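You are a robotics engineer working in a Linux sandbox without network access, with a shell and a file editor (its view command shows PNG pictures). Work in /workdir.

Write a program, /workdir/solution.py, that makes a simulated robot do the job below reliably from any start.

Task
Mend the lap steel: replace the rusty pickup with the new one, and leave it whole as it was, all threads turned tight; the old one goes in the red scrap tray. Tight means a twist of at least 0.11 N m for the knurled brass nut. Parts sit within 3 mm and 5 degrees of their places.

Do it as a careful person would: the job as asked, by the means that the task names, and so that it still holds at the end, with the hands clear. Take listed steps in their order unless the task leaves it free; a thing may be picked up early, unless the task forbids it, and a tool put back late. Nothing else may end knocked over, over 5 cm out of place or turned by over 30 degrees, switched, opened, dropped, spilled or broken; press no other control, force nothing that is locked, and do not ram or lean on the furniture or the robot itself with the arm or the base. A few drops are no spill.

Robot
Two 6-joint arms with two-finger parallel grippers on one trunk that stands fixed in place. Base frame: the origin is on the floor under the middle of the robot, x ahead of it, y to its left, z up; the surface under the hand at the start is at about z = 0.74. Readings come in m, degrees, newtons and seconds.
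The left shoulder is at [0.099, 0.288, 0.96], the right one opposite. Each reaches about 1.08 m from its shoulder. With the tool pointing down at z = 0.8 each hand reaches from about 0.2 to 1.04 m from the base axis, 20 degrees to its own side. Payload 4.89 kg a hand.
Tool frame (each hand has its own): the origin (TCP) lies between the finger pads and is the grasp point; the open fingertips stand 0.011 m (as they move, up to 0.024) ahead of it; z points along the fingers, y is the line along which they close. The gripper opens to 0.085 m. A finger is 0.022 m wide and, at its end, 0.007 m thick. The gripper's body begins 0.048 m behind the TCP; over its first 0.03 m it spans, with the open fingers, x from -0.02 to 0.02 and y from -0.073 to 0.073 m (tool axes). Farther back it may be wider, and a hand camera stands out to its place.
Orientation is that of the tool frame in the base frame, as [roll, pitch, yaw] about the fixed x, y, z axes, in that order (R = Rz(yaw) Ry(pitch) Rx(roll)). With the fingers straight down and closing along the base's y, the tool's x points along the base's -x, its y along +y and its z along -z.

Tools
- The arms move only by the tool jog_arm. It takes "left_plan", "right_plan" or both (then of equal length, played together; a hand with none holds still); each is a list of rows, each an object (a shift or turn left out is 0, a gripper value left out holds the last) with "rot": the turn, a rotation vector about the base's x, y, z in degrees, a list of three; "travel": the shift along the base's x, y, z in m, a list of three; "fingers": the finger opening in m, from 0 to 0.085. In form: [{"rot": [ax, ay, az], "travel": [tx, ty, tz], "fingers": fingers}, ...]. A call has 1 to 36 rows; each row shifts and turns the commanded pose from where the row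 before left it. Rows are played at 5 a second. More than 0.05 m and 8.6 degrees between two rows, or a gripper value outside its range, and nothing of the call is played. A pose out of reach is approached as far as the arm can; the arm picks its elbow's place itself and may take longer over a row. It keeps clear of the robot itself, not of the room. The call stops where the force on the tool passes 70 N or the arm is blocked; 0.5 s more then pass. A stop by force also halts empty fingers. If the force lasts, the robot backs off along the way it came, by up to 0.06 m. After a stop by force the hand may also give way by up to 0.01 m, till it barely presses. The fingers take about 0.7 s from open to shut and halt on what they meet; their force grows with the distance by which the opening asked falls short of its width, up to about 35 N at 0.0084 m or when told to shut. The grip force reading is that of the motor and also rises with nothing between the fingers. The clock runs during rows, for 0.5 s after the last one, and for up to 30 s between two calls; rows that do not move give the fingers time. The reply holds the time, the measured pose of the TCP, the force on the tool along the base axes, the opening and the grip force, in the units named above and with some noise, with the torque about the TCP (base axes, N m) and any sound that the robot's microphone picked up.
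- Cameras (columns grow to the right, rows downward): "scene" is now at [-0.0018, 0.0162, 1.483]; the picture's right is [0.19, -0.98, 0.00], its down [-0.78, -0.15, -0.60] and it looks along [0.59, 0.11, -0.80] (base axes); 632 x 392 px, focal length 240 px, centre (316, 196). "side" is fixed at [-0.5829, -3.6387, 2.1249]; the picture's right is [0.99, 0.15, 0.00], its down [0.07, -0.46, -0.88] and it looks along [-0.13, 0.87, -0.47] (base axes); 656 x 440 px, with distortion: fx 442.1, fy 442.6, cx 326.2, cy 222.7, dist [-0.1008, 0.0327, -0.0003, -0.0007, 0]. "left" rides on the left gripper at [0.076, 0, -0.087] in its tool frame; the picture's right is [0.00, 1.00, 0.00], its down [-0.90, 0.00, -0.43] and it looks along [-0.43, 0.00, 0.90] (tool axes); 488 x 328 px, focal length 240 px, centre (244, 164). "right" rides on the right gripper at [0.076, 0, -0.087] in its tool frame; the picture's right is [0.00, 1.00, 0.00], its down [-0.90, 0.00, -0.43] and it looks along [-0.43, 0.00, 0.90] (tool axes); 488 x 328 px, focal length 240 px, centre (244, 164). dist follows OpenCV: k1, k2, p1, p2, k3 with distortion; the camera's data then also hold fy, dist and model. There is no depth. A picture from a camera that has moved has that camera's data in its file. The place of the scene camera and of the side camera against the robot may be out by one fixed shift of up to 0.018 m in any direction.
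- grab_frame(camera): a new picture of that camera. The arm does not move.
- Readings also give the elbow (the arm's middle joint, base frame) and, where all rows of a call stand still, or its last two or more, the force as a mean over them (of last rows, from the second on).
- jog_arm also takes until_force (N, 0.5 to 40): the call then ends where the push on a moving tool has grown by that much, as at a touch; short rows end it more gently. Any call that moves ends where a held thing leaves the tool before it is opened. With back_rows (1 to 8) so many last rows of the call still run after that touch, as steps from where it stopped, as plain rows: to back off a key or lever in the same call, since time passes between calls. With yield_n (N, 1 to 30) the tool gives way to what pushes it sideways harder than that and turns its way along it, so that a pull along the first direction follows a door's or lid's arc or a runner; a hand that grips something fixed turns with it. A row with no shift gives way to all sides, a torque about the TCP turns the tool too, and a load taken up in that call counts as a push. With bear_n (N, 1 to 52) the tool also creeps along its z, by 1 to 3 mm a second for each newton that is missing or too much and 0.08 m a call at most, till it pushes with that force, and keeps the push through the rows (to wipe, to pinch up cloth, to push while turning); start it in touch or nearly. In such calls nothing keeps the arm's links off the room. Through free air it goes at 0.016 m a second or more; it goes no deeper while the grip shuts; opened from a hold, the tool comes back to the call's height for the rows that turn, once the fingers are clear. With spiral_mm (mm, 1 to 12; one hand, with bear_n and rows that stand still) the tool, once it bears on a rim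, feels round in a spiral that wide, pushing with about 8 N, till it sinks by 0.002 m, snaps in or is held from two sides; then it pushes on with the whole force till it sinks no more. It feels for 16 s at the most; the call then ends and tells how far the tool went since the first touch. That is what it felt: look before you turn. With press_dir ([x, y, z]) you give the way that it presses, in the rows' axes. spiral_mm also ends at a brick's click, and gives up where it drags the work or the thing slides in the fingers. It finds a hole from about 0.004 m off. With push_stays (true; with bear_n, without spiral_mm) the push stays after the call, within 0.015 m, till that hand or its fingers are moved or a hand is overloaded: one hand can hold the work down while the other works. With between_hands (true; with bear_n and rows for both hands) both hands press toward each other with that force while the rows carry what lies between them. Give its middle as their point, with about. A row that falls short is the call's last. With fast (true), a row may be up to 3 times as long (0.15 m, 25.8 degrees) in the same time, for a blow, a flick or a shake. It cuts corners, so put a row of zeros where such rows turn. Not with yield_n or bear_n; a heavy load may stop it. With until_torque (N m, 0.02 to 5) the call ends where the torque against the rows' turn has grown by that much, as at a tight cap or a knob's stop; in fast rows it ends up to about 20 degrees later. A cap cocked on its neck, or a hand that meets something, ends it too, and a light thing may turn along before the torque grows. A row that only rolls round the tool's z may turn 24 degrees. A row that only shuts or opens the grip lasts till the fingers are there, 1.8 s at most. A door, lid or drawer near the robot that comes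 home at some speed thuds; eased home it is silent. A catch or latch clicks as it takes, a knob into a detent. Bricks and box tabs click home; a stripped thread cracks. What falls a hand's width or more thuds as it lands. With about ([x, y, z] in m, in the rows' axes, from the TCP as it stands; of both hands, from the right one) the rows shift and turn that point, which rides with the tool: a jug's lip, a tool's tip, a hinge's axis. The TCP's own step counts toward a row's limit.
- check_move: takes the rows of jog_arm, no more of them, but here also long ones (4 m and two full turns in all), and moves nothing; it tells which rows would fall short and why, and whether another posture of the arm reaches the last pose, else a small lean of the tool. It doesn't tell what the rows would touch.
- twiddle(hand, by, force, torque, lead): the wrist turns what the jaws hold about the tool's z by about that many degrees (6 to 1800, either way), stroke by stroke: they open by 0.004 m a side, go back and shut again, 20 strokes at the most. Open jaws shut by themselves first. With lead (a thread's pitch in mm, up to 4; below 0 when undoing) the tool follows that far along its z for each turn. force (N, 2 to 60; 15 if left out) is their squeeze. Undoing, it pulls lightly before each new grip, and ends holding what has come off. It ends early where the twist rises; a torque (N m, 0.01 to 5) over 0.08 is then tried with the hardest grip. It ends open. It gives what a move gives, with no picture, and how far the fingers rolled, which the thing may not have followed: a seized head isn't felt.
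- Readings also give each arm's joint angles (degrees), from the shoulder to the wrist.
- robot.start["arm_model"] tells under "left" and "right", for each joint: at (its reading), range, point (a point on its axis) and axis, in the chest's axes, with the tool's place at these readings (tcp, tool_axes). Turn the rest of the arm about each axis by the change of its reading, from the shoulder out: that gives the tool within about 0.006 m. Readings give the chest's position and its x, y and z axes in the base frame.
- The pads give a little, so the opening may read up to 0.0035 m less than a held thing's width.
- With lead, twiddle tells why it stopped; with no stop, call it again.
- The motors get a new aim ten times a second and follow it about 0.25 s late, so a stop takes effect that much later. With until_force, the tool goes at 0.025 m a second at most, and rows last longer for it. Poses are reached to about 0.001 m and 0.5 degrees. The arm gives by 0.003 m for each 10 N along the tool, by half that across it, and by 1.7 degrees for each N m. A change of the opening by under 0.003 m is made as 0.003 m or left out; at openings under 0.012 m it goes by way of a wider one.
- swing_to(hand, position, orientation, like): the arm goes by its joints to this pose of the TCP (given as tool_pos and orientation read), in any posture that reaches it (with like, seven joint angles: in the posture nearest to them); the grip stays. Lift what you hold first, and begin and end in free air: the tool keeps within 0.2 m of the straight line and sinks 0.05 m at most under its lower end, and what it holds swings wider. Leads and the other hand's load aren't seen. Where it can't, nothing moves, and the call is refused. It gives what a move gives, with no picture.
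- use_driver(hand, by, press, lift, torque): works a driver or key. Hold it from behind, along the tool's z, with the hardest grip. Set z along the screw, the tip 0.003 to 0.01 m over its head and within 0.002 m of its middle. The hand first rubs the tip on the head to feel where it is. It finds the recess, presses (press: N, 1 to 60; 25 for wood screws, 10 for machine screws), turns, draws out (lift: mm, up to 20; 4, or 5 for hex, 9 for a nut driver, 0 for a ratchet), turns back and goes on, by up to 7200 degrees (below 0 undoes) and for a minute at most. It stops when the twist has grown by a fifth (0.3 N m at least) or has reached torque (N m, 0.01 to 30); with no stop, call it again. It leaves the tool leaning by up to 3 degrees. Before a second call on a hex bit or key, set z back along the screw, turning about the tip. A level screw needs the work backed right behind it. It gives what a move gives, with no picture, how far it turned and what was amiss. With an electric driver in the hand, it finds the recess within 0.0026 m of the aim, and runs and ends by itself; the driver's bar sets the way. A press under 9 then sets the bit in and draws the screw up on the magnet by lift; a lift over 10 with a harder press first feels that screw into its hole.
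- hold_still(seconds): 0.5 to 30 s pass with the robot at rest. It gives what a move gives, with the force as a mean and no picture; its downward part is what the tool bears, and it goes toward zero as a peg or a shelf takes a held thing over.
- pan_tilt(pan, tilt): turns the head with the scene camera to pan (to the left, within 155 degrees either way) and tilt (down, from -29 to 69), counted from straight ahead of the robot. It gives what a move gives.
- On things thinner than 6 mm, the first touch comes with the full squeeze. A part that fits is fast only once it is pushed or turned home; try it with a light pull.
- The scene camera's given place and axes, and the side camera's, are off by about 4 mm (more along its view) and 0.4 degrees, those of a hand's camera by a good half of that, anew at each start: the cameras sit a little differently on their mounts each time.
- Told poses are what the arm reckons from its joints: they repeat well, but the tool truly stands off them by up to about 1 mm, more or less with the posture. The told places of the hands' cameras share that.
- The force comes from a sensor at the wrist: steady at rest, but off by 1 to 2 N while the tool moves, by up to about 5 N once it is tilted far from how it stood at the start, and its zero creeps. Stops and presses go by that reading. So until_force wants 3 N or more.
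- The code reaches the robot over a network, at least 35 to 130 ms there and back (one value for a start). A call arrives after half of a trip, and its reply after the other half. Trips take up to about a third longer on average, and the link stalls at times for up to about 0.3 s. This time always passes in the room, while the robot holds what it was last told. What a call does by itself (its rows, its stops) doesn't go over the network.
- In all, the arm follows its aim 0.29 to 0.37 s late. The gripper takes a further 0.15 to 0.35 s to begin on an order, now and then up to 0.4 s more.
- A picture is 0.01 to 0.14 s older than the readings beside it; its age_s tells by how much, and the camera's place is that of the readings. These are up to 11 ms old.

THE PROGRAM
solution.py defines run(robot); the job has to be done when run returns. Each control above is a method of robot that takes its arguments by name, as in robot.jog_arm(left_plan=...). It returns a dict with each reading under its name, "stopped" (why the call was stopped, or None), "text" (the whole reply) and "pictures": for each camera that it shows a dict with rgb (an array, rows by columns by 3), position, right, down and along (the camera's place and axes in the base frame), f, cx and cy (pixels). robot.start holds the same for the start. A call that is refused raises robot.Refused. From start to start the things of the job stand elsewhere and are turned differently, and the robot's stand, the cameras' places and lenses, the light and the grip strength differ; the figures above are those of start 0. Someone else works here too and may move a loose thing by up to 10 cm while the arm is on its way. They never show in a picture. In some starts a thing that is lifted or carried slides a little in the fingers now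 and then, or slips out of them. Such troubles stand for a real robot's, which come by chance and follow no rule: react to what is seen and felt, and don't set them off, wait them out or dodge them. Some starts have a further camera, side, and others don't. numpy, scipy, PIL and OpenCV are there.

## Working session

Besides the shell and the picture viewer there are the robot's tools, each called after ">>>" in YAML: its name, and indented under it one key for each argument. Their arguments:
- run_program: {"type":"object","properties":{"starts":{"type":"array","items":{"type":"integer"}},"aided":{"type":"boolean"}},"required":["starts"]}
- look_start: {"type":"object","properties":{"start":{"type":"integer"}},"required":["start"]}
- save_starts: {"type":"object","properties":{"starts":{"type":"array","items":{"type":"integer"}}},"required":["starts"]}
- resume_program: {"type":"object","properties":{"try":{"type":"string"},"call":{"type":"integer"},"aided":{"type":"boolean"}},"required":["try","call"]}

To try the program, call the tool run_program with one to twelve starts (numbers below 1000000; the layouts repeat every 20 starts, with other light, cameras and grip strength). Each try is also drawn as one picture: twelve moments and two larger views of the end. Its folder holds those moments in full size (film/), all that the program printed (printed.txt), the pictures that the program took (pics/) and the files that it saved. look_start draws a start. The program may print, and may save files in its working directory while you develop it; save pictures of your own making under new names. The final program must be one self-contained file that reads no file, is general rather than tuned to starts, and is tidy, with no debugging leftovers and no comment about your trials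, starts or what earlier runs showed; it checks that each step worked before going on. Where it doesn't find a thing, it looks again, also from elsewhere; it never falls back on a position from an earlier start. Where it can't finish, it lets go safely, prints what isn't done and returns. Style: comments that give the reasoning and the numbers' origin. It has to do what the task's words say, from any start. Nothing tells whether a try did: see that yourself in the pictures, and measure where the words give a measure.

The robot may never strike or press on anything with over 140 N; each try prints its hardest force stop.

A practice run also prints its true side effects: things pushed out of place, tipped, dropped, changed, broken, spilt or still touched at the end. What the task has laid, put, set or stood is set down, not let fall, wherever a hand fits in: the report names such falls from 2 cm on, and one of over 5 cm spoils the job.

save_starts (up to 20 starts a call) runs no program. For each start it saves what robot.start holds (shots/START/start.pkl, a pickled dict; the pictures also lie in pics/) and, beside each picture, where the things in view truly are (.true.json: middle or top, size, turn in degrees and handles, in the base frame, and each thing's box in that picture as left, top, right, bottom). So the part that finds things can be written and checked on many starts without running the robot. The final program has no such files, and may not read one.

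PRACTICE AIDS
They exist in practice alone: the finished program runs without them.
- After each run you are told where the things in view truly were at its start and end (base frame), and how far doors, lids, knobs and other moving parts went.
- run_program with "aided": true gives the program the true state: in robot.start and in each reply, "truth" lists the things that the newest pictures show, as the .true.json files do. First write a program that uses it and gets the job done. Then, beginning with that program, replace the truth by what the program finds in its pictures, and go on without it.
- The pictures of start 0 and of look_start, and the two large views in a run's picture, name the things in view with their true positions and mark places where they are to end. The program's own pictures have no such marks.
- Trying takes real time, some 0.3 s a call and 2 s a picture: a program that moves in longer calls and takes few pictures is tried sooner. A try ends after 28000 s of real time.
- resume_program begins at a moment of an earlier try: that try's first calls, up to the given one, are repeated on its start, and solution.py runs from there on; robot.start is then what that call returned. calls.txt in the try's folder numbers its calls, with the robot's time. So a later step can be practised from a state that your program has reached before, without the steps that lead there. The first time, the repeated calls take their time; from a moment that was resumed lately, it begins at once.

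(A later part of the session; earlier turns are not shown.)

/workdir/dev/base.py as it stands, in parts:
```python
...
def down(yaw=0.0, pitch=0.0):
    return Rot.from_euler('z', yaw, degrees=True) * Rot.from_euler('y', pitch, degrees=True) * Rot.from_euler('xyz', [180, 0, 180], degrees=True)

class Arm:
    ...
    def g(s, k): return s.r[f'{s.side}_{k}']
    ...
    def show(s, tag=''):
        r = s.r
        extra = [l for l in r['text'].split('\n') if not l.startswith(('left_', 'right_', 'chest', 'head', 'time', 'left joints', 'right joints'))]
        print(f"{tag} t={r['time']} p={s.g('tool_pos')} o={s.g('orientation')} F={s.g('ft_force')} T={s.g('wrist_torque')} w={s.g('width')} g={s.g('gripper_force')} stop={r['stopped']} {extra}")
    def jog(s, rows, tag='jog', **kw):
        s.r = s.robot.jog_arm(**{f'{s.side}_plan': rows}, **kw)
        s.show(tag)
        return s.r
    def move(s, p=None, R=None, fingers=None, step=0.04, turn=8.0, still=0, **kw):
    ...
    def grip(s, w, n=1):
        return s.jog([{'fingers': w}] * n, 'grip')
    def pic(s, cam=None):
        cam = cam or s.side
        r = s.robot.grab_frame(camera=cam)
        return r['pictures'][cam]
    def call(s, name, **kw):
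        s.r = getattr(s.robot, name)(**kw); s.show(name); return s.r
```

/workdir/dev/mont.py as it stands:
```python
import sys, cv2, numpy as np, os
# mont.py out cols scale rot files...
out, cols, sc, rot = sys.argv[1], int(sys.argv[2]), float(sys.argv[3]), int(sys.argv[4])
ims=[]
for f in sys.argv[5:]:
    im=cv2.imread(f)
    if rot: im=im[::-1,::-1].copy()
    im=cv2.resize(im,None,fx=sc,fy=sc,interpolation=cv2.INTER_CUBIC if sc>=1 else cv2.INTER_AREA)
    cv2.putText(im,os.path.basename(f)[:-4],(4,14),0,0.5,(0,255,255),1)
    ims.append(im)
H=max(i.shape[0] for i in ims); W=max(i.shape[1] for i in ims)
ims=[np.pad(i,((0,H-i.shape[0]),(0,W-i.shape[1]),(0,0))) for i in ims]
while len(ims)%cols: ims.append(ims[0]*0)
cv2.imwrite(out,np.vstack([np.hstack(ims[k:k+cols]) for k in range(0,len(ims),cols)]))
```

```bash
cd /workdir && grep -v '^move' runs/004*/printed.txt | cut -c1-400 | head -16
```

```text
touch t=12.8 p=[0.4007, 0.1202, 0.7512] o=[180.0, 0.1, 180.0] F=[-0.1, 0.1, 0.4] T=[-0.04, -0.03, 0.02] w=0.0853 g=0.0 stop=stopped in row 25 (left hand): the force on the tool changed by as much as was asked; the commanded pose now lies on the row's line, as far along as the tool got ["stopped in row 25 (left hand): the force on the tool changed by as much as was asked; the commanded pose now lie
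hold_still t=13.8 p=[0.4007, 0.1201, 0.7512] o=[180.0, 0.1, 180.0] F=[-0.4, 0.2, 0.7] T=[-0.04, -0.06, 0.01] w=0.0853 g=0.3 stop=None []
touch t=20.3 p=[0.4005, 0.1199, 0.759] o=[-179.9, -0.4, -180.0] F=[0.1, 0.1, 0.7] T=[-0.01, -0.02, 0.02] w=0.0603 g=0.1 stop=stopped in row 16 (left hand): the force on the tool changed by as much as was asked; the commanded pose now lies on the row's line, as far along as the tool got ["stopped in row 16 (left hand): the force on the tool changed by as much as was asked; the commanded pose now li
hold_still t=21.3 p=[0.4005, 0.1199, 0.7591] o=[-179.9, -0.4, -180.0] F=[-0.2, 0.3, 0.5] T=[-0.03, -0.05, 0.02] w=0.0603 g=0.5 stop=None []
touch t=27.1 p=[0.4003, 0.1198, 0.7619] o=[180.0, 0.1, 180.0] F=[0.0, 0.6, 0.6] T=[-0.08, 0.02, 0.01] w=0.0452 g=0.1 stop=stopped in row 12 (left hand): the force on the tool changed by as much as was asked; the commanded pose now lies on the row's line, as far along as the tool got ["stopped in row 12 (left hand): the force on the tool changed by as much as was asked; the commanded pose now lies 
hold_still t=28.1 p=[0.4003, 0.1198, 0.7619] o=[180.0, 0.1, 180.0] F=[-0.4, 0.1, 0.7] T=[-0.01, -0.06, 0.01] w=0.0452 g=0.1 stop=None []
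touch t=33.7 p=[0.4004, 0.1196, 0.7632] o=[180.0, 0.1, 180.0] F=[-0.1, -0.2, 0.7] T=[0.01, 0.0, 0.01] w=0.0343 g=0.0 stop=stopped in row 11 (left hand): the force on the tool changed by as much as was asked; the commanded pose now lies on the row's line, as far along as the tool got ["stopped in row 11 (left hand): the force on the tool changed by as much as was asked; the commanded pose now lies 
hold_still t=34.8 p=[0.4004, 0.1196, 0.7632] o=[180.0, 0.1, 180.0] F=[0.1, 0.0, 0.4] T=[-0.01, 0.03, 0.02] w=0.0343 g=0.0 stop=None []
touch t=40.4 p=[0.4006, 0.1204, 0.7641] o=[180.0, 0.1, 180.0] F=[-0.1, -0.1, 0.6] T=[0.01, -0.03, 0.0] w=0.0283 g=0.0 stop=stopped in row 11 (left hand): the force on the tool changed by as much as was asked; the commanded pose now lies on the row's line, as far along as the tool got ["stopped in row 11 (left hand): the force on the tool changed by as much as was asked; the commanded pose now lies
hold_still t=41.4 p=[0.4006, 0.1204, 0.7641] o=[180.0, 0.1, 180.0] F=[-0.5, -0.5, 0.2] T=[0.07, -0.05, 0.0] w=0.0283 g=0.0 stop=None []
touch t=46.8 p=[0.4008, 0.1189, 0.7644] o=[180.0, 0.1, 180.0] F=[0.1, -0.2, 0.9] T=[0.02, -0.02, 0.03] w=0.0203 g=0.1 stop=stopped in row 10 (left hand): the force on the tool changed by as much as was asked; the commanded pose now lies on the row's line, as far along as the tool got ["stopped in row 10 (left hand): the force on the tool changed by as much as was asked; the commanded pose now lies
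hold_still t=47.9 p=[0.4008, 0.1189, 0.7644] o=[180.0, 0.1, 180.0] F=[-0.1, -0.1, 0.4] T=[0.01, -0.03, 0.03] w=0.0203 g=0.1 stop=None []
touch t=53.4 p=[0.4008, 0.1203, 0.7642] o=[180.0, 0.1, 180.0] F=[-0.2, -0.5, 0.8] T=[0.05, -0.06, 0.01] w=0.0 g=25.0 stop=stopped in row 10 (left hand): the force on the tool changed by as much as was asked; the commanded pose now lies on the row's line, as far along as the tool got ["stopped in row 10 (left hand): the force on the tool changed by as much as was asked; the commanded pose now lies 
hold_still t=54.4 p=[0.4008, 0.1204, 0.7642] o=[180.0, 0.1, 180.0] F=[-0.1, 0.4, 0.5] T=[-0.06, -0.01, 0.01] w=0.0 g=25.8 stop=None []
      new pickup [0.399, 0.273, 0.751] 42.0 0 [0.74, 0.762]
      hand rest [0.575, 0.05, 0.796] -90.0 0 [0.791, 0.801]
```

```bash
cd /workdir && sed -i "s/ stop={r\['stopped'\]}//" dev/base.py && cat >> dev/base.py <<'EOF'
def truth(robot, cam='left', names=('new pickup','hand rest','knurled brass nut','rusty pickup','lap steel guitar')):
    r = robot.grab_frame(camera=cam)
    print('    ', '; '.join(f"{t['name'].split()[0]} {t.get('centre')} {t.get('yaw')} {t.get('tilt')}" for t in r['truth'] if t['name'] in names))
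    return {t['name']: t for t in r['truth']}
EOF
cat dev/base.py - > solution.py <<'EOF'
def run(robot):
    R = Arm(robot, 'right'); L = Arm(robot, 'left')
    L.call('twiddle', hand='left', by=-1800, force=30, lead=-1.0)
    truth(robot); print(L.r.keys())
    if L.g('width') > 0.025:
        L.call('twiddle', hand='left', by=-1800, force=30, lead=-1.0)
        truth(robot)
EOF
tail -3 runs/004*/calls.txt
```

```text
36 97.0 s grab_frame
37 134.8 s twiddle
38 134.9 s grab_frame
```

>>> resume_program:
  try: "004_start0"
  call: 37
  aided: true

```text
start 0: the program ran to its end; ended at 264 s after 4 calls; force stops 0; side effects: ls nut is still touched; picture: runs/005_start0/film.png
truly, at the start (base frame, m): new pickup middle [0.399, 0.273, 0.751], turned 42.0 degrees; hand rest middle [0.575, 0.05, 0.796], turned -90.0 degrees; knurled brass nut middle [0.517, 0.05, 0.806], turned -90.0 degrees; rusty pickup middle [0.575, 0.05, 0.777], turned -90.0 degrees; scrap top [0.655, 0.275, 0.744], turned -90.0 degrees; red scrap tray middle [0.655, 0.275, 0.754], turned -90.0 degrees; lap steel guitar middle [0.575, -0.161, 0.774], turned -90.0 degrees; leaflet middle [0.805, -0.073, 0.873], turned -82.0 degrees
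truly, at the end (base frame, m): new pickup middle [0.399, 0.273, 0.751], turned 42.0 degrees; hand rest middle [0.574, 0.05, 0.796], turned -90.0 degrees; knurled brass nut middle [0.516, 0.05, 0.817], turned 38.0 degrees; rusty pickup middle [0.574, 0.05, 0.777], turned -90.0 degrees; scrap top [0.655, 0.275, 0.744], turned -90.0 degrees; lap steel guitar middle [0.575, -0.161, 0.774], turned -90.0 degrees; red scrap tray middle [0.655, 0.275, 0.754], turned -90.0 degrees; leaflet middle [0.805, -0.073, 0.873], turned -82.0 degrees; yellow plug middle [0.461, -0.701, 0.746], turned -90.0 degrees
twiddle t=203.1 p=[0.5159, 0.0498, 0.8324] o=[-179.3, -0.2, -50.7] F=[-0.5, -0.1, 0.1] T=[0.02, -0.05, 0.0] w=0.0307 g=0.0 ['fingers rolled: -850.0', 'strokes: 6']
     new [0.399, 0.273, 0.751] 42.0 0; hand [0.574, 0.05, 0.796] -90.0 0; knurled [0.516, 0.05, 0.81] 39.0 0; rusty [0.574, 0.05, 0.777] -90.0 0; lap [0.575, -0.161, 0.774] -90.0 0
dict_keys(['stopped', 'text', 'time', 'left_tool_pos', 'left_orientation', 'left_ft_force', 'left_mean force', 'left_wrist_torque', 'left_width', 'left_gripper_force', 'left_joint angles', 'left_elbow', 'right_tool_pos', 'right_orientation', 'right_ft_force', 'right_mean force', 'right_wrist_torque', 'right_width', 'right_gripper_force', 'right_joint angles', 'right_elbow', 'chest position', 'chest axes', 'head pan, tilt', 'fingers rolled', 'strokes', 'truth', 'pictures'])
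twiddle t=264.0 p=[0.516, 0.05, 0.8391] o=[-179.6, 0.2, -50.8] F=[0.1, -0.1, -0.6] T=[0.0, 0.01, -0.01] w=0.02 g=34.4 ['fingers rolled: -720.0', 'strokes: 5', 'stopped: it has come off its thread and is still held']
     new [0.399, 0.273, 0.751] 42.0 0; hand [0.574, 0.05, 0.796] -90.0 0; knurled [0.516, 0.05, 0.817] 38.0 1; rusty [0.574, 0.05, 0.777] -90.0 0; lap [0.575, -0.161, 0.774] -90.0 0
```

```bash
cd /workdir && cat runs/005*/calls.txt | tail -5; cat >> dev/base.py <<'EOF'
def touch(A, depth, force=4, step=0.001):
    n = int(np.ceil(depth / step))
    return A.jog([{'travel': [0, 0, -depth / n]}] * n, 'touch', until_force=force)
EOF
sed -i "s/ {extra}\")/ {[e[:60] for e in extra]}\")/" dev/base.py
cat dev/base.py - > solution.py <<'EOF'
def run(robot):
    R = Arm(robot, 'right'); L = Arm(robot, 'left')
    L.move(L.pos + [0, 0, 0.02]); truth(robot)
    L.move([0.42, 0.0, 0.86], down())
    L.move([0.42, 0.0, 0.775], down()); truth(robot)
    touch(L, 0.015)
    L.grip(0.04); L.move([0.42, 0.0, 0.80]); truth(robot)
    L.move([0.42, 0.0, 0.86])
    L.move([0.575, 0.05, 0.86], down()); truth(robot)
    L.move([0.575, 0.05, 0.8155], down()); truth(robot)
    L.grip(0.0); truth(robot)
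    L.move([0.575, 0.05, 0.85], step=0.003); truth(robot)
    L.move([0.42, 0.14, 0.85], down(60))
    L.move([0.42, 0.14, 0.775]); truth(robot)
    touch(L, 0.015)
    L.grip(0.04); L.move([0.42, 0.14, 0.86], fingers=0.085); truth(robot)
    L.move([0.575, 0.05, 0.85], down()); truth(robot)
    L.move([0.575, 0.05, 0.83], down(), fingers=0.046, still=3)
    L.move([0.575, 0.05, 0.805]); truth(robot)
    touch(L, 0.015)
    L.move(L.pos + [0, 0, 0.003])
    L.grip(0.0); truth(robot)
    for i in range(5): L.move(L.pos + [0, 0, 0.002])
    L.move([0.575, 0.05, 0.87]); truth(robot)
    L.move([0.655, 0.275, 0.87])
    L.move([0.655, 0.275, 0.79])
    touch(L, 0.03)
    L.grip(0.05); L.move([0.655, 0.275, 0.86]); truth(robot)
    L.move([0.575, 0.05, 0.86], down(), fingers=0.085); truth(robot)
    for p, o in [([0.575, 0.05, 0.83], down()), ([0.62, 0.05, 0.83], down()), ([0.575, 0.05, 0.85], down(-90)), ([0.575, 0.04, 0.83], down(-90, -30)), ([0.53, 0.04, 0.83], down(-90, -35))]:
        L.move(p, o); L.pic()
    L.move([0.399, 0.273, 0.85], down(-48)); truth(robot)
    L.move([0.399, 0.273, 0.80], down(-48)); truth(robot)
EOF
```

```text
37 134.8 s twiddle
38 203.1 s twiddle
39 203.2 s grab_frame
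40 264.0 s twiddle
41 264.0 s grab_frame
```

>>> resume_program:
  try: "005_start0"
  call: 40
  aided: true

```text
start 0: the program ran to its end; ended at 332 s after 63 calls; force stops 0; side effects: none; picture: runs/006_start0/film.png
truly, at the start (base frame, m): new pickup middle [0.399, 0.273, 0.751], turned 42.0 degrees; hand rest middle [0.575, 0.05, 0.796], turned -90.0 degrees; knurled brass nut middle [0.517, 0.05, 0.806], turned -90.0 degrees; rusty pickup middle [0.575, 0.05, 0.777], turned -90.0 degrees; scrap top [0.655, 0.275, 0.744], turned -90.0 degrees; red scrap tray middle [0.655, 0.275, 0.754], turned -90.0 degrees; lap steel guitar middle [0.575, -0.161, 0.774], turned -90.0 degrees; leaflet middle [0.805, -0.073, 0.873], turned -82.0 degrees
truly, at the end (base frame, m): new pickup middle [0.399, 0.273, 0.751], turned 42.0 degrees; hand rest middle [0.419, 0.14, 0.745], turned -30.0 degrees; knurled brass nut middle [0.419, 0.001, 0.745], turned -91.0 degrees; rusty pickup middle [0.655, 0.275, 0.755], turned -90.0 degrees; scrap top [0.655, 0.275, 0.744], turned -90.0 degrees; red scrap tray middle [0.655, 0.275, 0.754], turned -90.0 degrees; lap steel guitar middle [0.575, -0.161, 0.774], turned -90.0 degrees; yellow plug middle [0.461, -0.701, 0.746], turned -90.0 degrees
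ove t=309.7 p=[0.5749, 0.0506, 0.8699] o=[-179.8, 0.3, 179.9] F=[-0.3, -0.1, -1.3] T=[0.01, -0.05, 0.0] w=0.0341 g=35.0 []
     new [0.399, 0.273, 0.751] 42.0 0; hand [0.419, 0.14, 0.745] -30.0 0; rusty [0.574, 0.051, 0.846] -90.0 0; lap [0.575, -0.161, 0.774] -90.0 0
move t=311.6 p=[0.655, 0.2747, 0.8695] o=[-179.8, 0.3, 179.9] F=[0.2, -0.5, -0.9] T=[0.07, 0.05, 0.02] w=0.0341 g=34.1 []
move t=312.7 p=[0.6551, 0.2745, 0.7902] o=[-179.8, 0.3, 179.9] F=[0.0, -0.2, -0.9] T=[0.02, 0.0, 0.0] w=0.0341 g=33.7 []
touch t=316.1 p=[0.6556, 0.2747, 0.7793] o=[-179.9, 0.3, 179.9] F=[0.0, 0.0, 0.7] T=[0.01, -0.02, 0.04] w=0.0341 g=34.5 ['stopped in row 15 (left hand): the force on the tool changed']
grip t=317.4 p=[0.6556, 0.2747, 0.7793] o=[-179.9, 0.3, 179.9] F=[-0.6, 0.0, -0.1] T=[0.0, -0.09, 0.03] w=0.0504 g=0.1 []
move t=318.7 p=[0.6544, 0.2748, 0.8604] o=[-179.9, 0.3, 179.9] F=[0.0, -0.1, -0.9] T=[0.01, 0.03, -0.01] w=0.0504 g=0.1 []
     new [0.399, 0.273, 0.751] 42.0 0; hand [0.419, 0.14, 0.745] -30.0 0; rusty [0.655, 0.275, 0.755] -90.0 0; lap [0.575, -0.161, 0.774] -90.0 0
move t=320.8 p=[0.5756, 0.0494, 0.8592] o=[-180.0, -0.2, 180.0] F=[-0.1, 0.4, -0.2] T=[-0.07, -0.02, 0.0] w=0.0853 g=0.1 []
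     new [0.399, 0.273, 0.751] 42.0 0; hand [0.419, 0.14, 0.745] -30.0 0; rusty [0.655, 0.275, 0.755] -90.0 0; lap [0.575, -0.161, 0.774] -90.0 0
move t=321.7 p=[0.5747, 0.0509, 0.83] o=[-179.9, -0.2, 180.0] F=[-0.1, 0.2, 0.3] T=[-0.03, 0.0, 0.03] w=0.0853 g=0.1 []
move t=322.8 p=[0.6202, 0.0497, 0.8303] o=[180.0, 0.3, -179.5] F=[-0.4, -0.1, -0.3] T=[0.0, -0.06, 0.01] w=0.0853 g=0.1 []
move t=325.9 p=[0.5742, 0.0498, 0.8488] o=[179.7, 0.1, 89.7] F=[0.2, -0.3, -0.1] T=[0.05, 0.04, 0.01] w=0.0853 g=0.0 []
move t=327.5 p=[0.5756, 0.0398, 0.8312] o=[180.0, 29.6, 89.8] F=[-1.5, -1.0, 0.9] T=[0.15, -0.2, 0.13] w=0.0853 g=0.1 []
move t=328.6 p=[0.5293, 0.0409, 0.8294] o=[179.9, 35.2, 90.2] F=[-1.5, -1.2, 0.8] T=[0.21, -0.21, 0.16] w=0.0853 g=0.0 []
move t=330.7 p=[0.3998, 0.273, 0.85] o=[-179.8, 0.2, 132.1] F=[-0.1, -0.1, 0.1] T=[0.03, -0.02, -0.01] w=0.0853 g=0.1 []
     new [0.399, 0.273, 0.751] 42.0 0; hand [0.419, 0.14, 0.745] -30.0 0; rusty [0.655, 0.275, 0.755] -90.0 0; lap [0.575, -0.161, 0.774] -90.0 0
move t=331.9 p=[0.3989, 0.273, 0.7999] o=[-179.8, -0.1, 132.0] F=[-0.3, -0.4, 0.0] T=[0.07, -0.04, 0.02] w=0.0853 g=0.1 []
     new [0.399, 0.273, 0.751] 42.0 0; hand [0.419, 0.14, 0.745] -30.0 0; rusty [0.655, 0.275, 0.755] -90.0 0; lap [0.575, -0.161, 0.774] -90.0 0
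```

```bash
cd /workdir && head -48 runs/006*/printed.txt | grep -v '^     ' | cut -c1-150; F=($(ls runs/006_start0/pics/*_left.png)); echo ${#F[@]}; python3 dev/mont.py view/a.png 4 1 0 ${F[@]: -20}
```

```text
move t=264.8 p=[0.5154, 0.0502, 0.8586] o=[-179.6, 0.2, -50.8] F=[-0.2, -0.1, -0.8] T=[0.01, -0.02, -0.03] w=0.02 g=35.2 []
move t=269.1 p=[0.4206, -0.0011, 0.8609] o=[179.9, 0.0, -179.8] F=[0.1, 0.1, -0.3] T=[0.0, 0.02, -0.02] w=0.02 g=35.7 []
move t=270.4 p=[0.4201, 0.0004, 0.7746] o=[179.9, 0.0, -179.8] F=[-0.1, -0.1, 0.1] T=[0.01, -0.02, 0.02] w=0.02 g=34.9 []
touch t=272.9 p=[0.4203, 0.0005, 0.7674] o=[179.9, 0.0, -179.8] F=[-0.1, -0.2, 0.2] T=[0.01, -0.05, 0.01] w=0.02 g=34.4 ['stopped in row 10 (left hand
grip t=274.4 p=[0.4203, 0.0005, 0.7675] o=[179.9, 0.0, -179.8] F=[-0.5, -0.3, -0.1] T=[0.04, -0.08, 0.01] w=0.04 g=0.1 []
move t=275.2 p=[0.4198, -0.0007, 0.7998] o=[179.9, 0.0, -179.8] F=[-0.4, -0.2, -0.4] T=[0.01, -0.05, -0.01] w=0.04 g=0.1 []
move t=276.4 p=[0.4202, 0.0007, 0.8599] o=[179.9, 0.0, -179.8] F=[-0.5, -0.2, -0.5] T=[0.01, -0.07, 0.01] w=0.04 g=0.1 []
move t=278.1 p=[0.5753, 0.0498, 0.8602] o=[-179.6, -0.2, 179.6] F=[-0.1, -0.1, -0.2] T=[-0.01, -0.02, 0.0] w=0.04 g=0.0 []
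move t=279.2 p=[0.5748, 0.0494, 0.8156] o=[179.8, 0.2, -179.9] F=[-0.4, 0.0, 0.5] T=[-0.01, -0.05, 0.02] w=0.04 g=0.0 []
grip t=280.7 p=[0.5747, 0.0495, 0.8154] o=[179.8, 0.2, -179.9] F=[-1.0, -0.1, 0.4] T=[0.01, -0.14, 0.02] w=0.0221 g=34.7 []
move t=283.9 p=[0.574, 0.0497, 0.8505] o=[179.9, 0.2, -179.9] F=[-0.4, -0.2, -1.0] T=[0.01, -0.05, -0.01] w=0.0221 g=34.5 []
move t=286.2 p=[0.421, 0.1402, 0.8492] o=[-179.9, 0.0, -120.0] F=[0.0, -0.1, -0.7] T=[0.04, -0.01, -0.01] w=0.0221 g=35.4 []
move t=287.3 p=[0.4196, 0.1401, 0.7756] o=[179.8, -0.1, -120.1] F=[-0.4, -0.1, -0.9] T=[0.01, -0.06, 0.04] w=0.0221 g=34.6 []
touch t=290.5 p=[0.4201, 0.1401, 0.7645] o=[179.8, 0.0, -120.1] F=[-0.2, 0.3, 0.2] T=[-0.03, -0.04, 0.03] w=0.0221 g=34.9 ['stopped in row 13 (left ha
grip t=291.8 p=[0.4201, 0.1402, 0.7646] o=[179.8, 0.0, -120.1] F=[-0.2, 0.1, 0.1] T=[-0.02, -0.04, 0.03] w=0.0403 g=0.0 []
move t=293.7 p=[0.4198, 0.1404, 0.8596] o=[-180.0, 0.0, -120.1] F=[-0.5, -0.3, -0.3] T=[0.04, -0.08, 0.0] w=0.0848 g=0.0 []
move t=296.0 p=[0.5754, 0.049, 0.8504] o=[179.8, -0.2, 180.0] F=[-0.6, -0.5, -0.6] T=[0.04, -0.1, 0.0] w=0.0848 g=0.0 []
move t=297.5 p=[0.575, 0.05, 0.8299] o=[-179.8, 0.3, 179.9] F=[-0.1, -0.2, 0.6] T=[0.03, -0.02, 0.02] w=0.046 g=0.1 []
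move t=298.4 p=[0.5748, 0.051, 0.805] o=[-179.9, 0.2, 179.9] F=[-0.5, 0.0, 0.0] T=[-0.01, -0.08, 0.02] w=0.046 g=0.0 []
touch t=301.1 p=[0.575, 0.0507, 0.7981] o=[-179.9, 0.2, 179.9] F=[0.2, 0.1, 1.0] T=[0.03, 0.01, 0.02] w=0.046 g=0.1 ['stopped in row 11 (left hand): t
move t=302.0 p=[0.575, 0.0506, 0.8012] o=[-179.8, 0.3, 179.9] F=[-0.2, 0.1, -0.4] T=[0.0, -0.03, 0.01] w=0.046 g=0.0 []
grip t=304.1 p=[0.575, 0.0503, 0.8013] o=[-179.8, 0.3, 179.9] F=[-0.2, 0.2, 0.0] T=[-0.01, -0.03, 0.01] w=0.0341 g=34.7 []
move t=305.1 p=[0.5749, 0.0503, 0.8023] o=[-179.8, 0.3, 179.9] F=[0.0, 0.0, -1.2] T=[0.01, -0.01, 0.01] w=0.0341 g=34.5 []
move t=305.9 p=[0.5747, 0.0504, 0.8048] o=[-179.8, 0.3, 179.9] F=[0.0, -0.1, -0.9] T=[0.01, -0.01, 0.01] w=0.0341 g=34.7 []
move t=306.8 p=[0.5746, 0.0504, 0.8065] o=[-179.8, 0.3, 179.9] F=[0.1, 0.0, -1.4] T=[-0.01, 0.0, 0.0] w=0.0341 g=34.8 []
move t=307.7 p=[0.5746, 0.0503, 0.8089] o=[-179.8, 0.3, 179.9] F=[-0.1, -0.2, -1.0] T=[0.01, -0.04, 0.0] w=0.0341 g=34.0 []
move t=308.6 p=[0.5749, 0.0504, 0.8111] o=[-179.8, 0.3, 179.9] F=[0.1, -0.2, -1.4] T=[0.01, 0.0, 0.0] w=0.0341 g=34.9 []
move t=309.7 p=[0.5749, 0.0506, 0.8699] o=[-179.8, 0.3, 179.9] F=[-0.3, -0.1, -1.3] T=[0.01, -0.05, 0.0] w=0.0341 g=35.0 []
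move t=311.6 p=[0.655, 0.2747, 0.8695] o=[-179.8, 0.3, 179.9] F=[0.2, -0.5, -0.9] T=[0.07, 0.05, 0.02] w=0.0341 g=34.1 []
move t=312.7 p=[0.6551, 0.2745, 0.7902] o=[-179.8, 0.3, 179.9] F=[0.0, -0.2, -0.9] T=[0.02, 0.0, 0.0] w=0.0341 g=33.7 []
touch t=316.1 p=[0.6556, 0.2747, 0.7793] o=[-179.9, 0.3, 179.9] F=[0.0, 0.0, 0.7] T=[0.01, -0.02, 0.04] w=0.0341 g=34.5 ['stopped in row 15 (left hand
grip t=317.4 p=[0.6556, 0.2747, 0.7793] o=[-179.9, 0.3, 179.9] F=[-0.6, 0.0, -0.1] T=[0.0, -0.09, 0.03] w=0.0504 g=0.1 []
move t=318.7 p=[0.6544, 0.2748, 0.8604] o=[-179.9, 0.3, 179.9] F=[0.0, -0.1, -0.9] T=[0.01, 0.03, -0.01] w=0.0504 g=0.1 []
move t=320.8 p=[0.5756, 0.0494, 0.8592] o=[-180.0, -0.2, 180.0] F=[-0.1, 0.4, -0.2] T=[-0.07, -0.02, 0.0] w=0.0853 g=0.1 []
22
```

View /workdir/view/a.png

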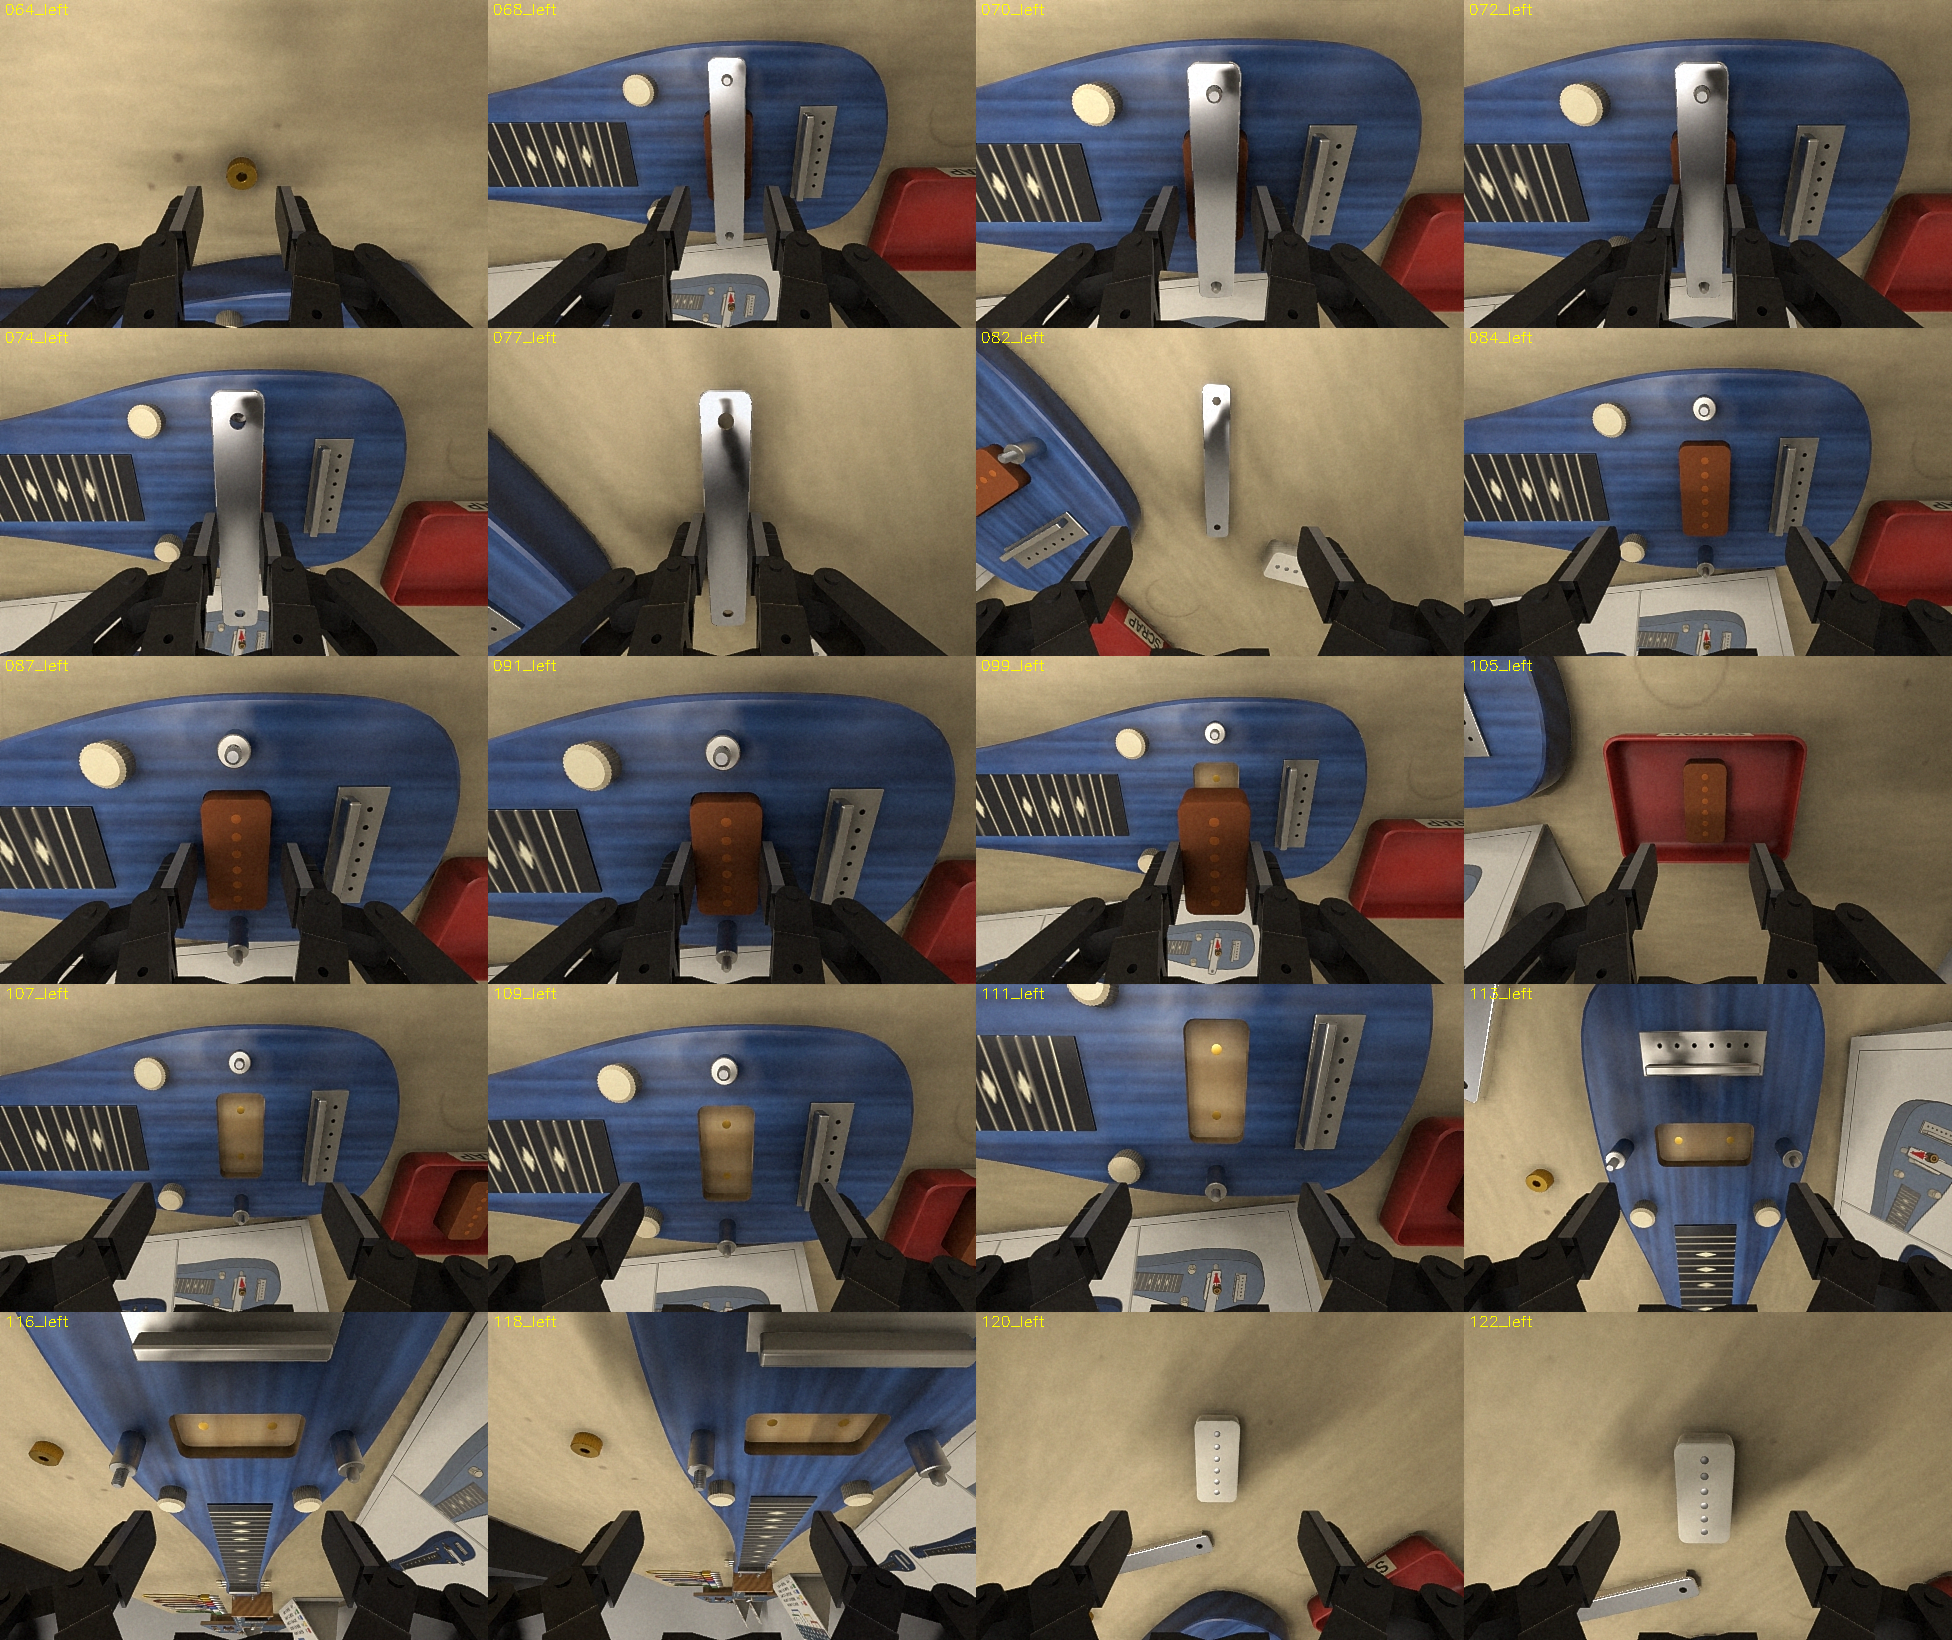

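```bash
cd /workdir && tail -1 runs/006*/calls.txt; cat dev/base.py - > solution.py <<'EOF'
def run(robot):
    R = Arm(robot, 'right'); L = Arm(robot, 'left')
    for a in (-138, -48, 42, 132):
        L.move([0.399, 0.273, 0.81], down(a, -25)); L.pic()
    L.move([0.399, 0.273, 0.81], down(42))
    L.move([0.399, 0.273, 0.81], down(-48), fingers=0.055)
    L.move([0.399, 0.273, 0.7755], down(-48))
    L.grip(0.0); truth(robot)
    L.move([0.399, 0.273, 0.86])
    L.move([0.5755, 0.05, 0.86], down()); truth(robot)
    L.move([0.5755, 0.05, 0.816], down()); truth(robot)
    touch(L, 0.02, 6)
    L.grip(0.046); truth(robot)
    L.move([0.5755, 0.05, 0.86], down()); truth(robot)
    L.move([0.42, 0.14, 0.86], down(60))
    L.move([0.42, 0.14, 0.7655], down(60), fingers=0.04)
    L.grip(0.0); truth(robot)
    L.move([0.42, 0.14, 0.85])
    L.move([0.5755, 0.05, 0.85], down()); truth(robot)
    L.move([0.5755, 0.05, 0.828], down()); truth(robot)
    touch(L, 0.02, 6)
    L.grip(0.04); truth(robot)
    L.move([0.5755, 0.05, 0.86], down()); truth(robot)
    L.move([0.42, 0.0005, 0.86], down())
    L.move([0.42, 0.0005, 0.7675], down())
    L.grip(0.0); truth(robot)
    L.move([0.42, 0.0005, 0.85])
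    L.move([0.5175, 0.05, 0.85], down()); truth(robot)
    L.move([0.5175, 0.05, 0.84], down()); truth(robot)
    touch(L, 0.015, 4); truth(robot)
EOF
```

```text
103 331.9 s grab_frame
```

>>> resume_program:
  try: "006_start0"
  call: 103
  aided: true

```text
start 0: the program ran to its end; ended at 383 s after 48 calls; force stops 0; side effects: ls nut is still touched; picture: runs/007_start0/film.png
truly, at the start (base frame, m): new pickup middle [0.399, 0.273, 0.751], turned 42.0 degrees; hand rest middle [0.575, 0.05, 0.796], turned -90.0 degrees; knurled brass nut middle [0.517, 0.05, 0.806], turned -90.0 degrees; rusty pickup middle [0.575, 0.05, 0.777], turned -90.0 degrees; scrap top [0.655, 0.275, 0.744], turned -90.0 degrees; red scrap tray middle [0.655, 0.275, 0.754], turned -90.0 degrees; lap steel guitar middle [0.575, -0.161, 0.774], turned -90.0 degrees; leaflet middle [0.805, -0.073, 0.873], turned -82.0 degrees
truly, at the end (base frame, m): new pickup middle [0.576, 0.051, 0.782], turned 90.0 degrees; hand rest middle [0.575, 0.05, 0.8], turned -90.0 degrees; knurled brass nut middle [0.516, 0.05, 0.812], turned -93.0 degrees; rusty pickup middle [0.655, 0.275, 0.755], turned -90.0 degrees; scrap top [0.655, 0.275, 0.744], turned -90.0 degrees; lap steel guitar middle [0.575, -0.161, 0.774], turned -90.0 degrees; red scrap tray middle [0.655, 0.275, 0.754], turned -90.0 degrees; leaflet middle [0.805, -0.073, 0.873], turned -82.0 degrees; yellow plug middle [0.461, -0.701, 0.746], turned -90.0 degrees
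76, 0.051, 0.782] 90.0 9; hand [0.575, 0.05, 0.807] -90.0 1; rusty [0.655, 0.275, 0.755] -90.0 0; lap [0.575, -0.161, 0.774] -90.0 0
touch t=370.0 p=[0.5751, 0.0499, 0.8233] o=[-179.7, 0.0, 179.7] F=[-0.4, -0.4, 0.3] T=[0.04, -0.06, 0.02] w=0.0221 g=35.2 ['stopped in row 7 (left hand): the force on the tool changed ']
grip t=371.5 p=[0.5751, 0.0499, 0.8234] o=[-179.7, 0.0, 179.7] F=[0.0, 0.1, 0.2] T=[-0.02, -0.01, 0.01] w=0.0403 g=0.1 []
     new [0.576, 0.051, 0.782] 90.0 9; hand [0.575, 0.05, 0.8] -90.0 4; rusty [0.655, 0.275, 0.755] -90.0 0; lap [0.575, -0.161, 0.774] -90.0 0
move t=372.5 p=[0.5758, 0.0504, 0.8598] o=[179.8, -0.1, -179.7] F=[-0.4, 0.0, -0.1] T=[0.0, -0.07, -0.01] w=0.0403 g=0.2 []
     new [0.576, 0.051, 0.782] 90.0 9; hand [0.575, 0.05, 0.8] -90.0 4; rusty [0.655, 0.275, 0.755] -90.0 0; lap [0.575, -0.161, 0.774] -90.0 0
move t=374.2 p=[0.4195, 0.0005, 0.8601] o=[-179.8, 0.2, 179.9] F=[0.3, 0.3, -0.1] T=[-0.05, 0.04, -0.01] w=0.0403 g=0.0 []
move t=375.5 p=[0.4201, 0.0004, 0.7674] o=[-180.0, -0.2, 179.9] F=[0.0, 0.0, -0.1] T=[-0.04, -0.01, 0.03] w=0.0403 g=0.1 []
grip t=377.0 p=[0.4201, 0.0004, 0.7671] o=[-180.0, -0.2, 179.9] F=[0.1, 0.2, -0.3] T=[-0.05, 0.01, 0.02] w=0.02 g=35.3 []
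     new [0.576, 0.051, 0.782] 90.0 9; hand [0.575, 0.05, 0.8] -90.0 4; knurled [0.419, 0.001, 0.746] -91.0 0; rusty [0.655, 0.275, 0.755] -90.0 0; lap [0.575, -0.161, 0.774] -90.0 0
move t=378.3 p=[0.42, 0.0004, 0.8504] o=[-180.0, -0.1, 179.9] F=[-0.5, -0.3, -0.6] T=[0.04, -0.07, -0.02] w=0.02 g=35.1 []
move t=379.8 p=[0.5178, 0.05, 0.8497] o=[-180.0, -0.2, 179.9] F=[0.0, -0.1, -0.6] T=[0.01, 0.01, 0.01] w=0.02 g=34.3 []
     new [0.576, 0.051, 0.782] 90.0 9; hand [0.575, 0.05, 0.8] -90.0 4; knurled [0.517, 0.05, 0.828] -91.0 0; rusty [0.655, 0.275, 0.755] -90.0 0; lap [0.575, -0.161, 0.774] -90.0 0
move t=380.7 p=[0.5175, 0.0497, 0.8403] o=[-180.0, -0.2, 179.9] F=[-0.4, 0.0, -0.2] T=[0.0, -0.05, 0.03] w=0.02 g=34.9 []
     new [0.576, 0.051, 0.782] 90.0 9; hand [0.575, 0.05, 0.8] -90.0 4; knurled [0.517, 0.05, 0.818] -91.0 0; rusty [0.655, 0.275, 0.755] -90.0 0; lap [0.575, -0.161, 0.774] -90.0 0
touch t=382.9 p=[0.5175, 0.0498, 0.8335] o=[-180.0, -0.2, 179.9] F=[-0.7, 0.1, 0.1] T=[0.03, 0.0, 0.01] w=0.02 g=35.0 ['stopped in row 8 (left hand): the force on the tool changed ']
     new [0.576, 0.051, 0.782] 90.0 9; hand [0.575, 0.05, 0.8] -90.0 4; knurled [0.516, 0.05, 0.812] -93.0 0; rusty [0.655, 0.275, 0.755] -90.0 0; lap [0.575, -0.161, 0.774] -90.0 0
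```

```bash
cd /workdir && head -28 runs/007*/printed.txt | tail -20| cut -c1-150; F=($(ls runs/007_start0/pics/*_left.png)); echo ${#F[@]}; python3 dev/mont.py view/a.png 4 1 0 ${F[@]: -18}
```

```text
     new [0.399, 0.273, 0.751] 42.0 0; hand [0.419, 0.14, 0.745] -30.0 0; rusty [0.655, 0.275, 0.755] -90.0 0; lap [0.575, -0.161, 0.774] -90.0 0
move t=350.1 p=[0.3985, 0.2736, 0.86] o=[180.0, -0.1, 131.8] F=[0.2, 0.1, -1.4] T=[-0.01, 0.03, -0.01] w=0.0341 g=35.0 []
move t=352.5 p=[0.5753, 0.049, 0.8596] o=[-179.6, -0.1, -180.0] F=[-0.4, 0.2, -1.3] T=[-0.03, -0.04, 0.0] w=0.0341 g=34.7 []
     new [0.575, 0.049, 0.835] 90.0 0; hand [0.419, 0.14, 0.745] -30.0 0; rusty [0.655, 0.275, 0.755] -90.0 0; lap [0.575, -0.161, 0.774] -90.0 0
move t=353.6 p=[0.5761, 0.0502, 0.8164] o=[179.9, 0.2, -180.0] F=[-0.4, -0.2, -1.1] T=[0.01, -0.06, 0.02] w=0.0341 g=34.3 []
     new [0.576, 0.05, 0.792] 90.0 0; hand [0.419, 0.14, 0.745] -30.0 0; rusty [0.655, 0.275, 0.755] -90.0 0; lap [0.575, -0.161, 0.774] -90.0 0
touch t=355.9 p=[0.5764, 0.0498, 0.8116] o=[-180.0, 0.3, -180.0] F=[-0.5, 0.4, 0.7] T=[-0.05, -0.12, 0.03] w=0.0341 g=35.2 ['stopped in row 9 (left ha
grip t=357.2 p=[0.5764, 0.0498, 0.8116] o=[-180.0, 0.3, -180.0] F=[-0.5, -0.1, 0.7] T=[0.02, -0.07, 0.03] w=0.0463 g=0.1 []
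     new [0.576, 0.051, 0.782] 90.0 9; hand [0.419, 0.14, 0.745] -30.0 0; rusty [0.655, 0.275, 0.755] -90.0 0; lap [0.575, -0.161, 0.774] -90.0 0
move t=358.4 p=[0.5749, 0.05, 0.8599] o=[-180.0, -0.2, -179.9] F=[0.0, -0.1, -0.4] T=[0.01, 0.01, 0.0] w=0.0463 g=0.1 []
     new [0.576, 0.051, 0.782] 90.0 9; hand [0.419, 0.14, 0.745] -30.0 0; rusty [0.655, 0.275, 0.755] -90.0 0; lap [0.575, -0.161, 0.774] -90.0 0
move t=360.7 p=[0.4195, 0.1409, 0.8601] o=[-179.9, -0.1, -120.3] F=[-0.1, -0.1, -0.4] T=[0.03, -0.02, 0.0] w=0.0463 g=0.0 []
move t=362.0 p=[0.4202, 0.1401, 0.7655] o=[179.8, -0.1, -119.8] F=[0.1, -0.1, 0.1] T=[0.01, 0.0, 0.03] w=0.0403 g=0.1 []
grip t=363.5 p=[0.4201, 0.1401, 0.7654] o=[179.8, 0.0, -119.8] F=[0.3, -0.3, 0.3] T=[0.02, 0.01, 0.03] w=0.0221 g=35.2 []
     new [0.576, 0.051, 0.782] 90.0 9; hand [0.42, 0.14, 0.745] -30.0 0; rusty [0.655, 0.275, 0.755] -90.0 0; lap [0.575, -0.161, 0.774] -90.0 0
move t=364.8 p=[0.4196, 0.1403, 0.8496] o=[179.8, -0.1, -119.8] F=[-0.1, 0.0, -1.1] T=[0.01, 0.0, -0.01] w=0.0221 g=34.2 []
move t=367.1 p=[0.5766, 0.0492, 0.8499] o=[179.7, 0.3, -179.8] F=[-0.2, 0.2, -1.4] T=[-0.04, -0.01, 0.01] w=0.0221 g=35.4 []
     new [0.576, 0.051, 0.782] 90.0 9; hand [0.576, 0.05, 0.829] -90.0 0; rusty [0.655, 0.275, 0.755] -90.0 0; lap [0.575, -0.161, 0.774] -90.0 0
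move t=368.0 p=[0.5754, 0.0503, 0.8281] o=[-179.7, 0.0, 179.7] F=[0.0, -0.2, -0.5] T=[0.03, 0.0, 0.03] w=0.0221 g=34.7 []
     new [0.576, 0.051, 0.782] 90.0 9; hand [0.575, 0.05, 0.807] -90.0 1; rusty [0.655, 0.275, 0.755] -90.0 0; lap [0.575, -0.161, 0.774] -90.0 0
19
```

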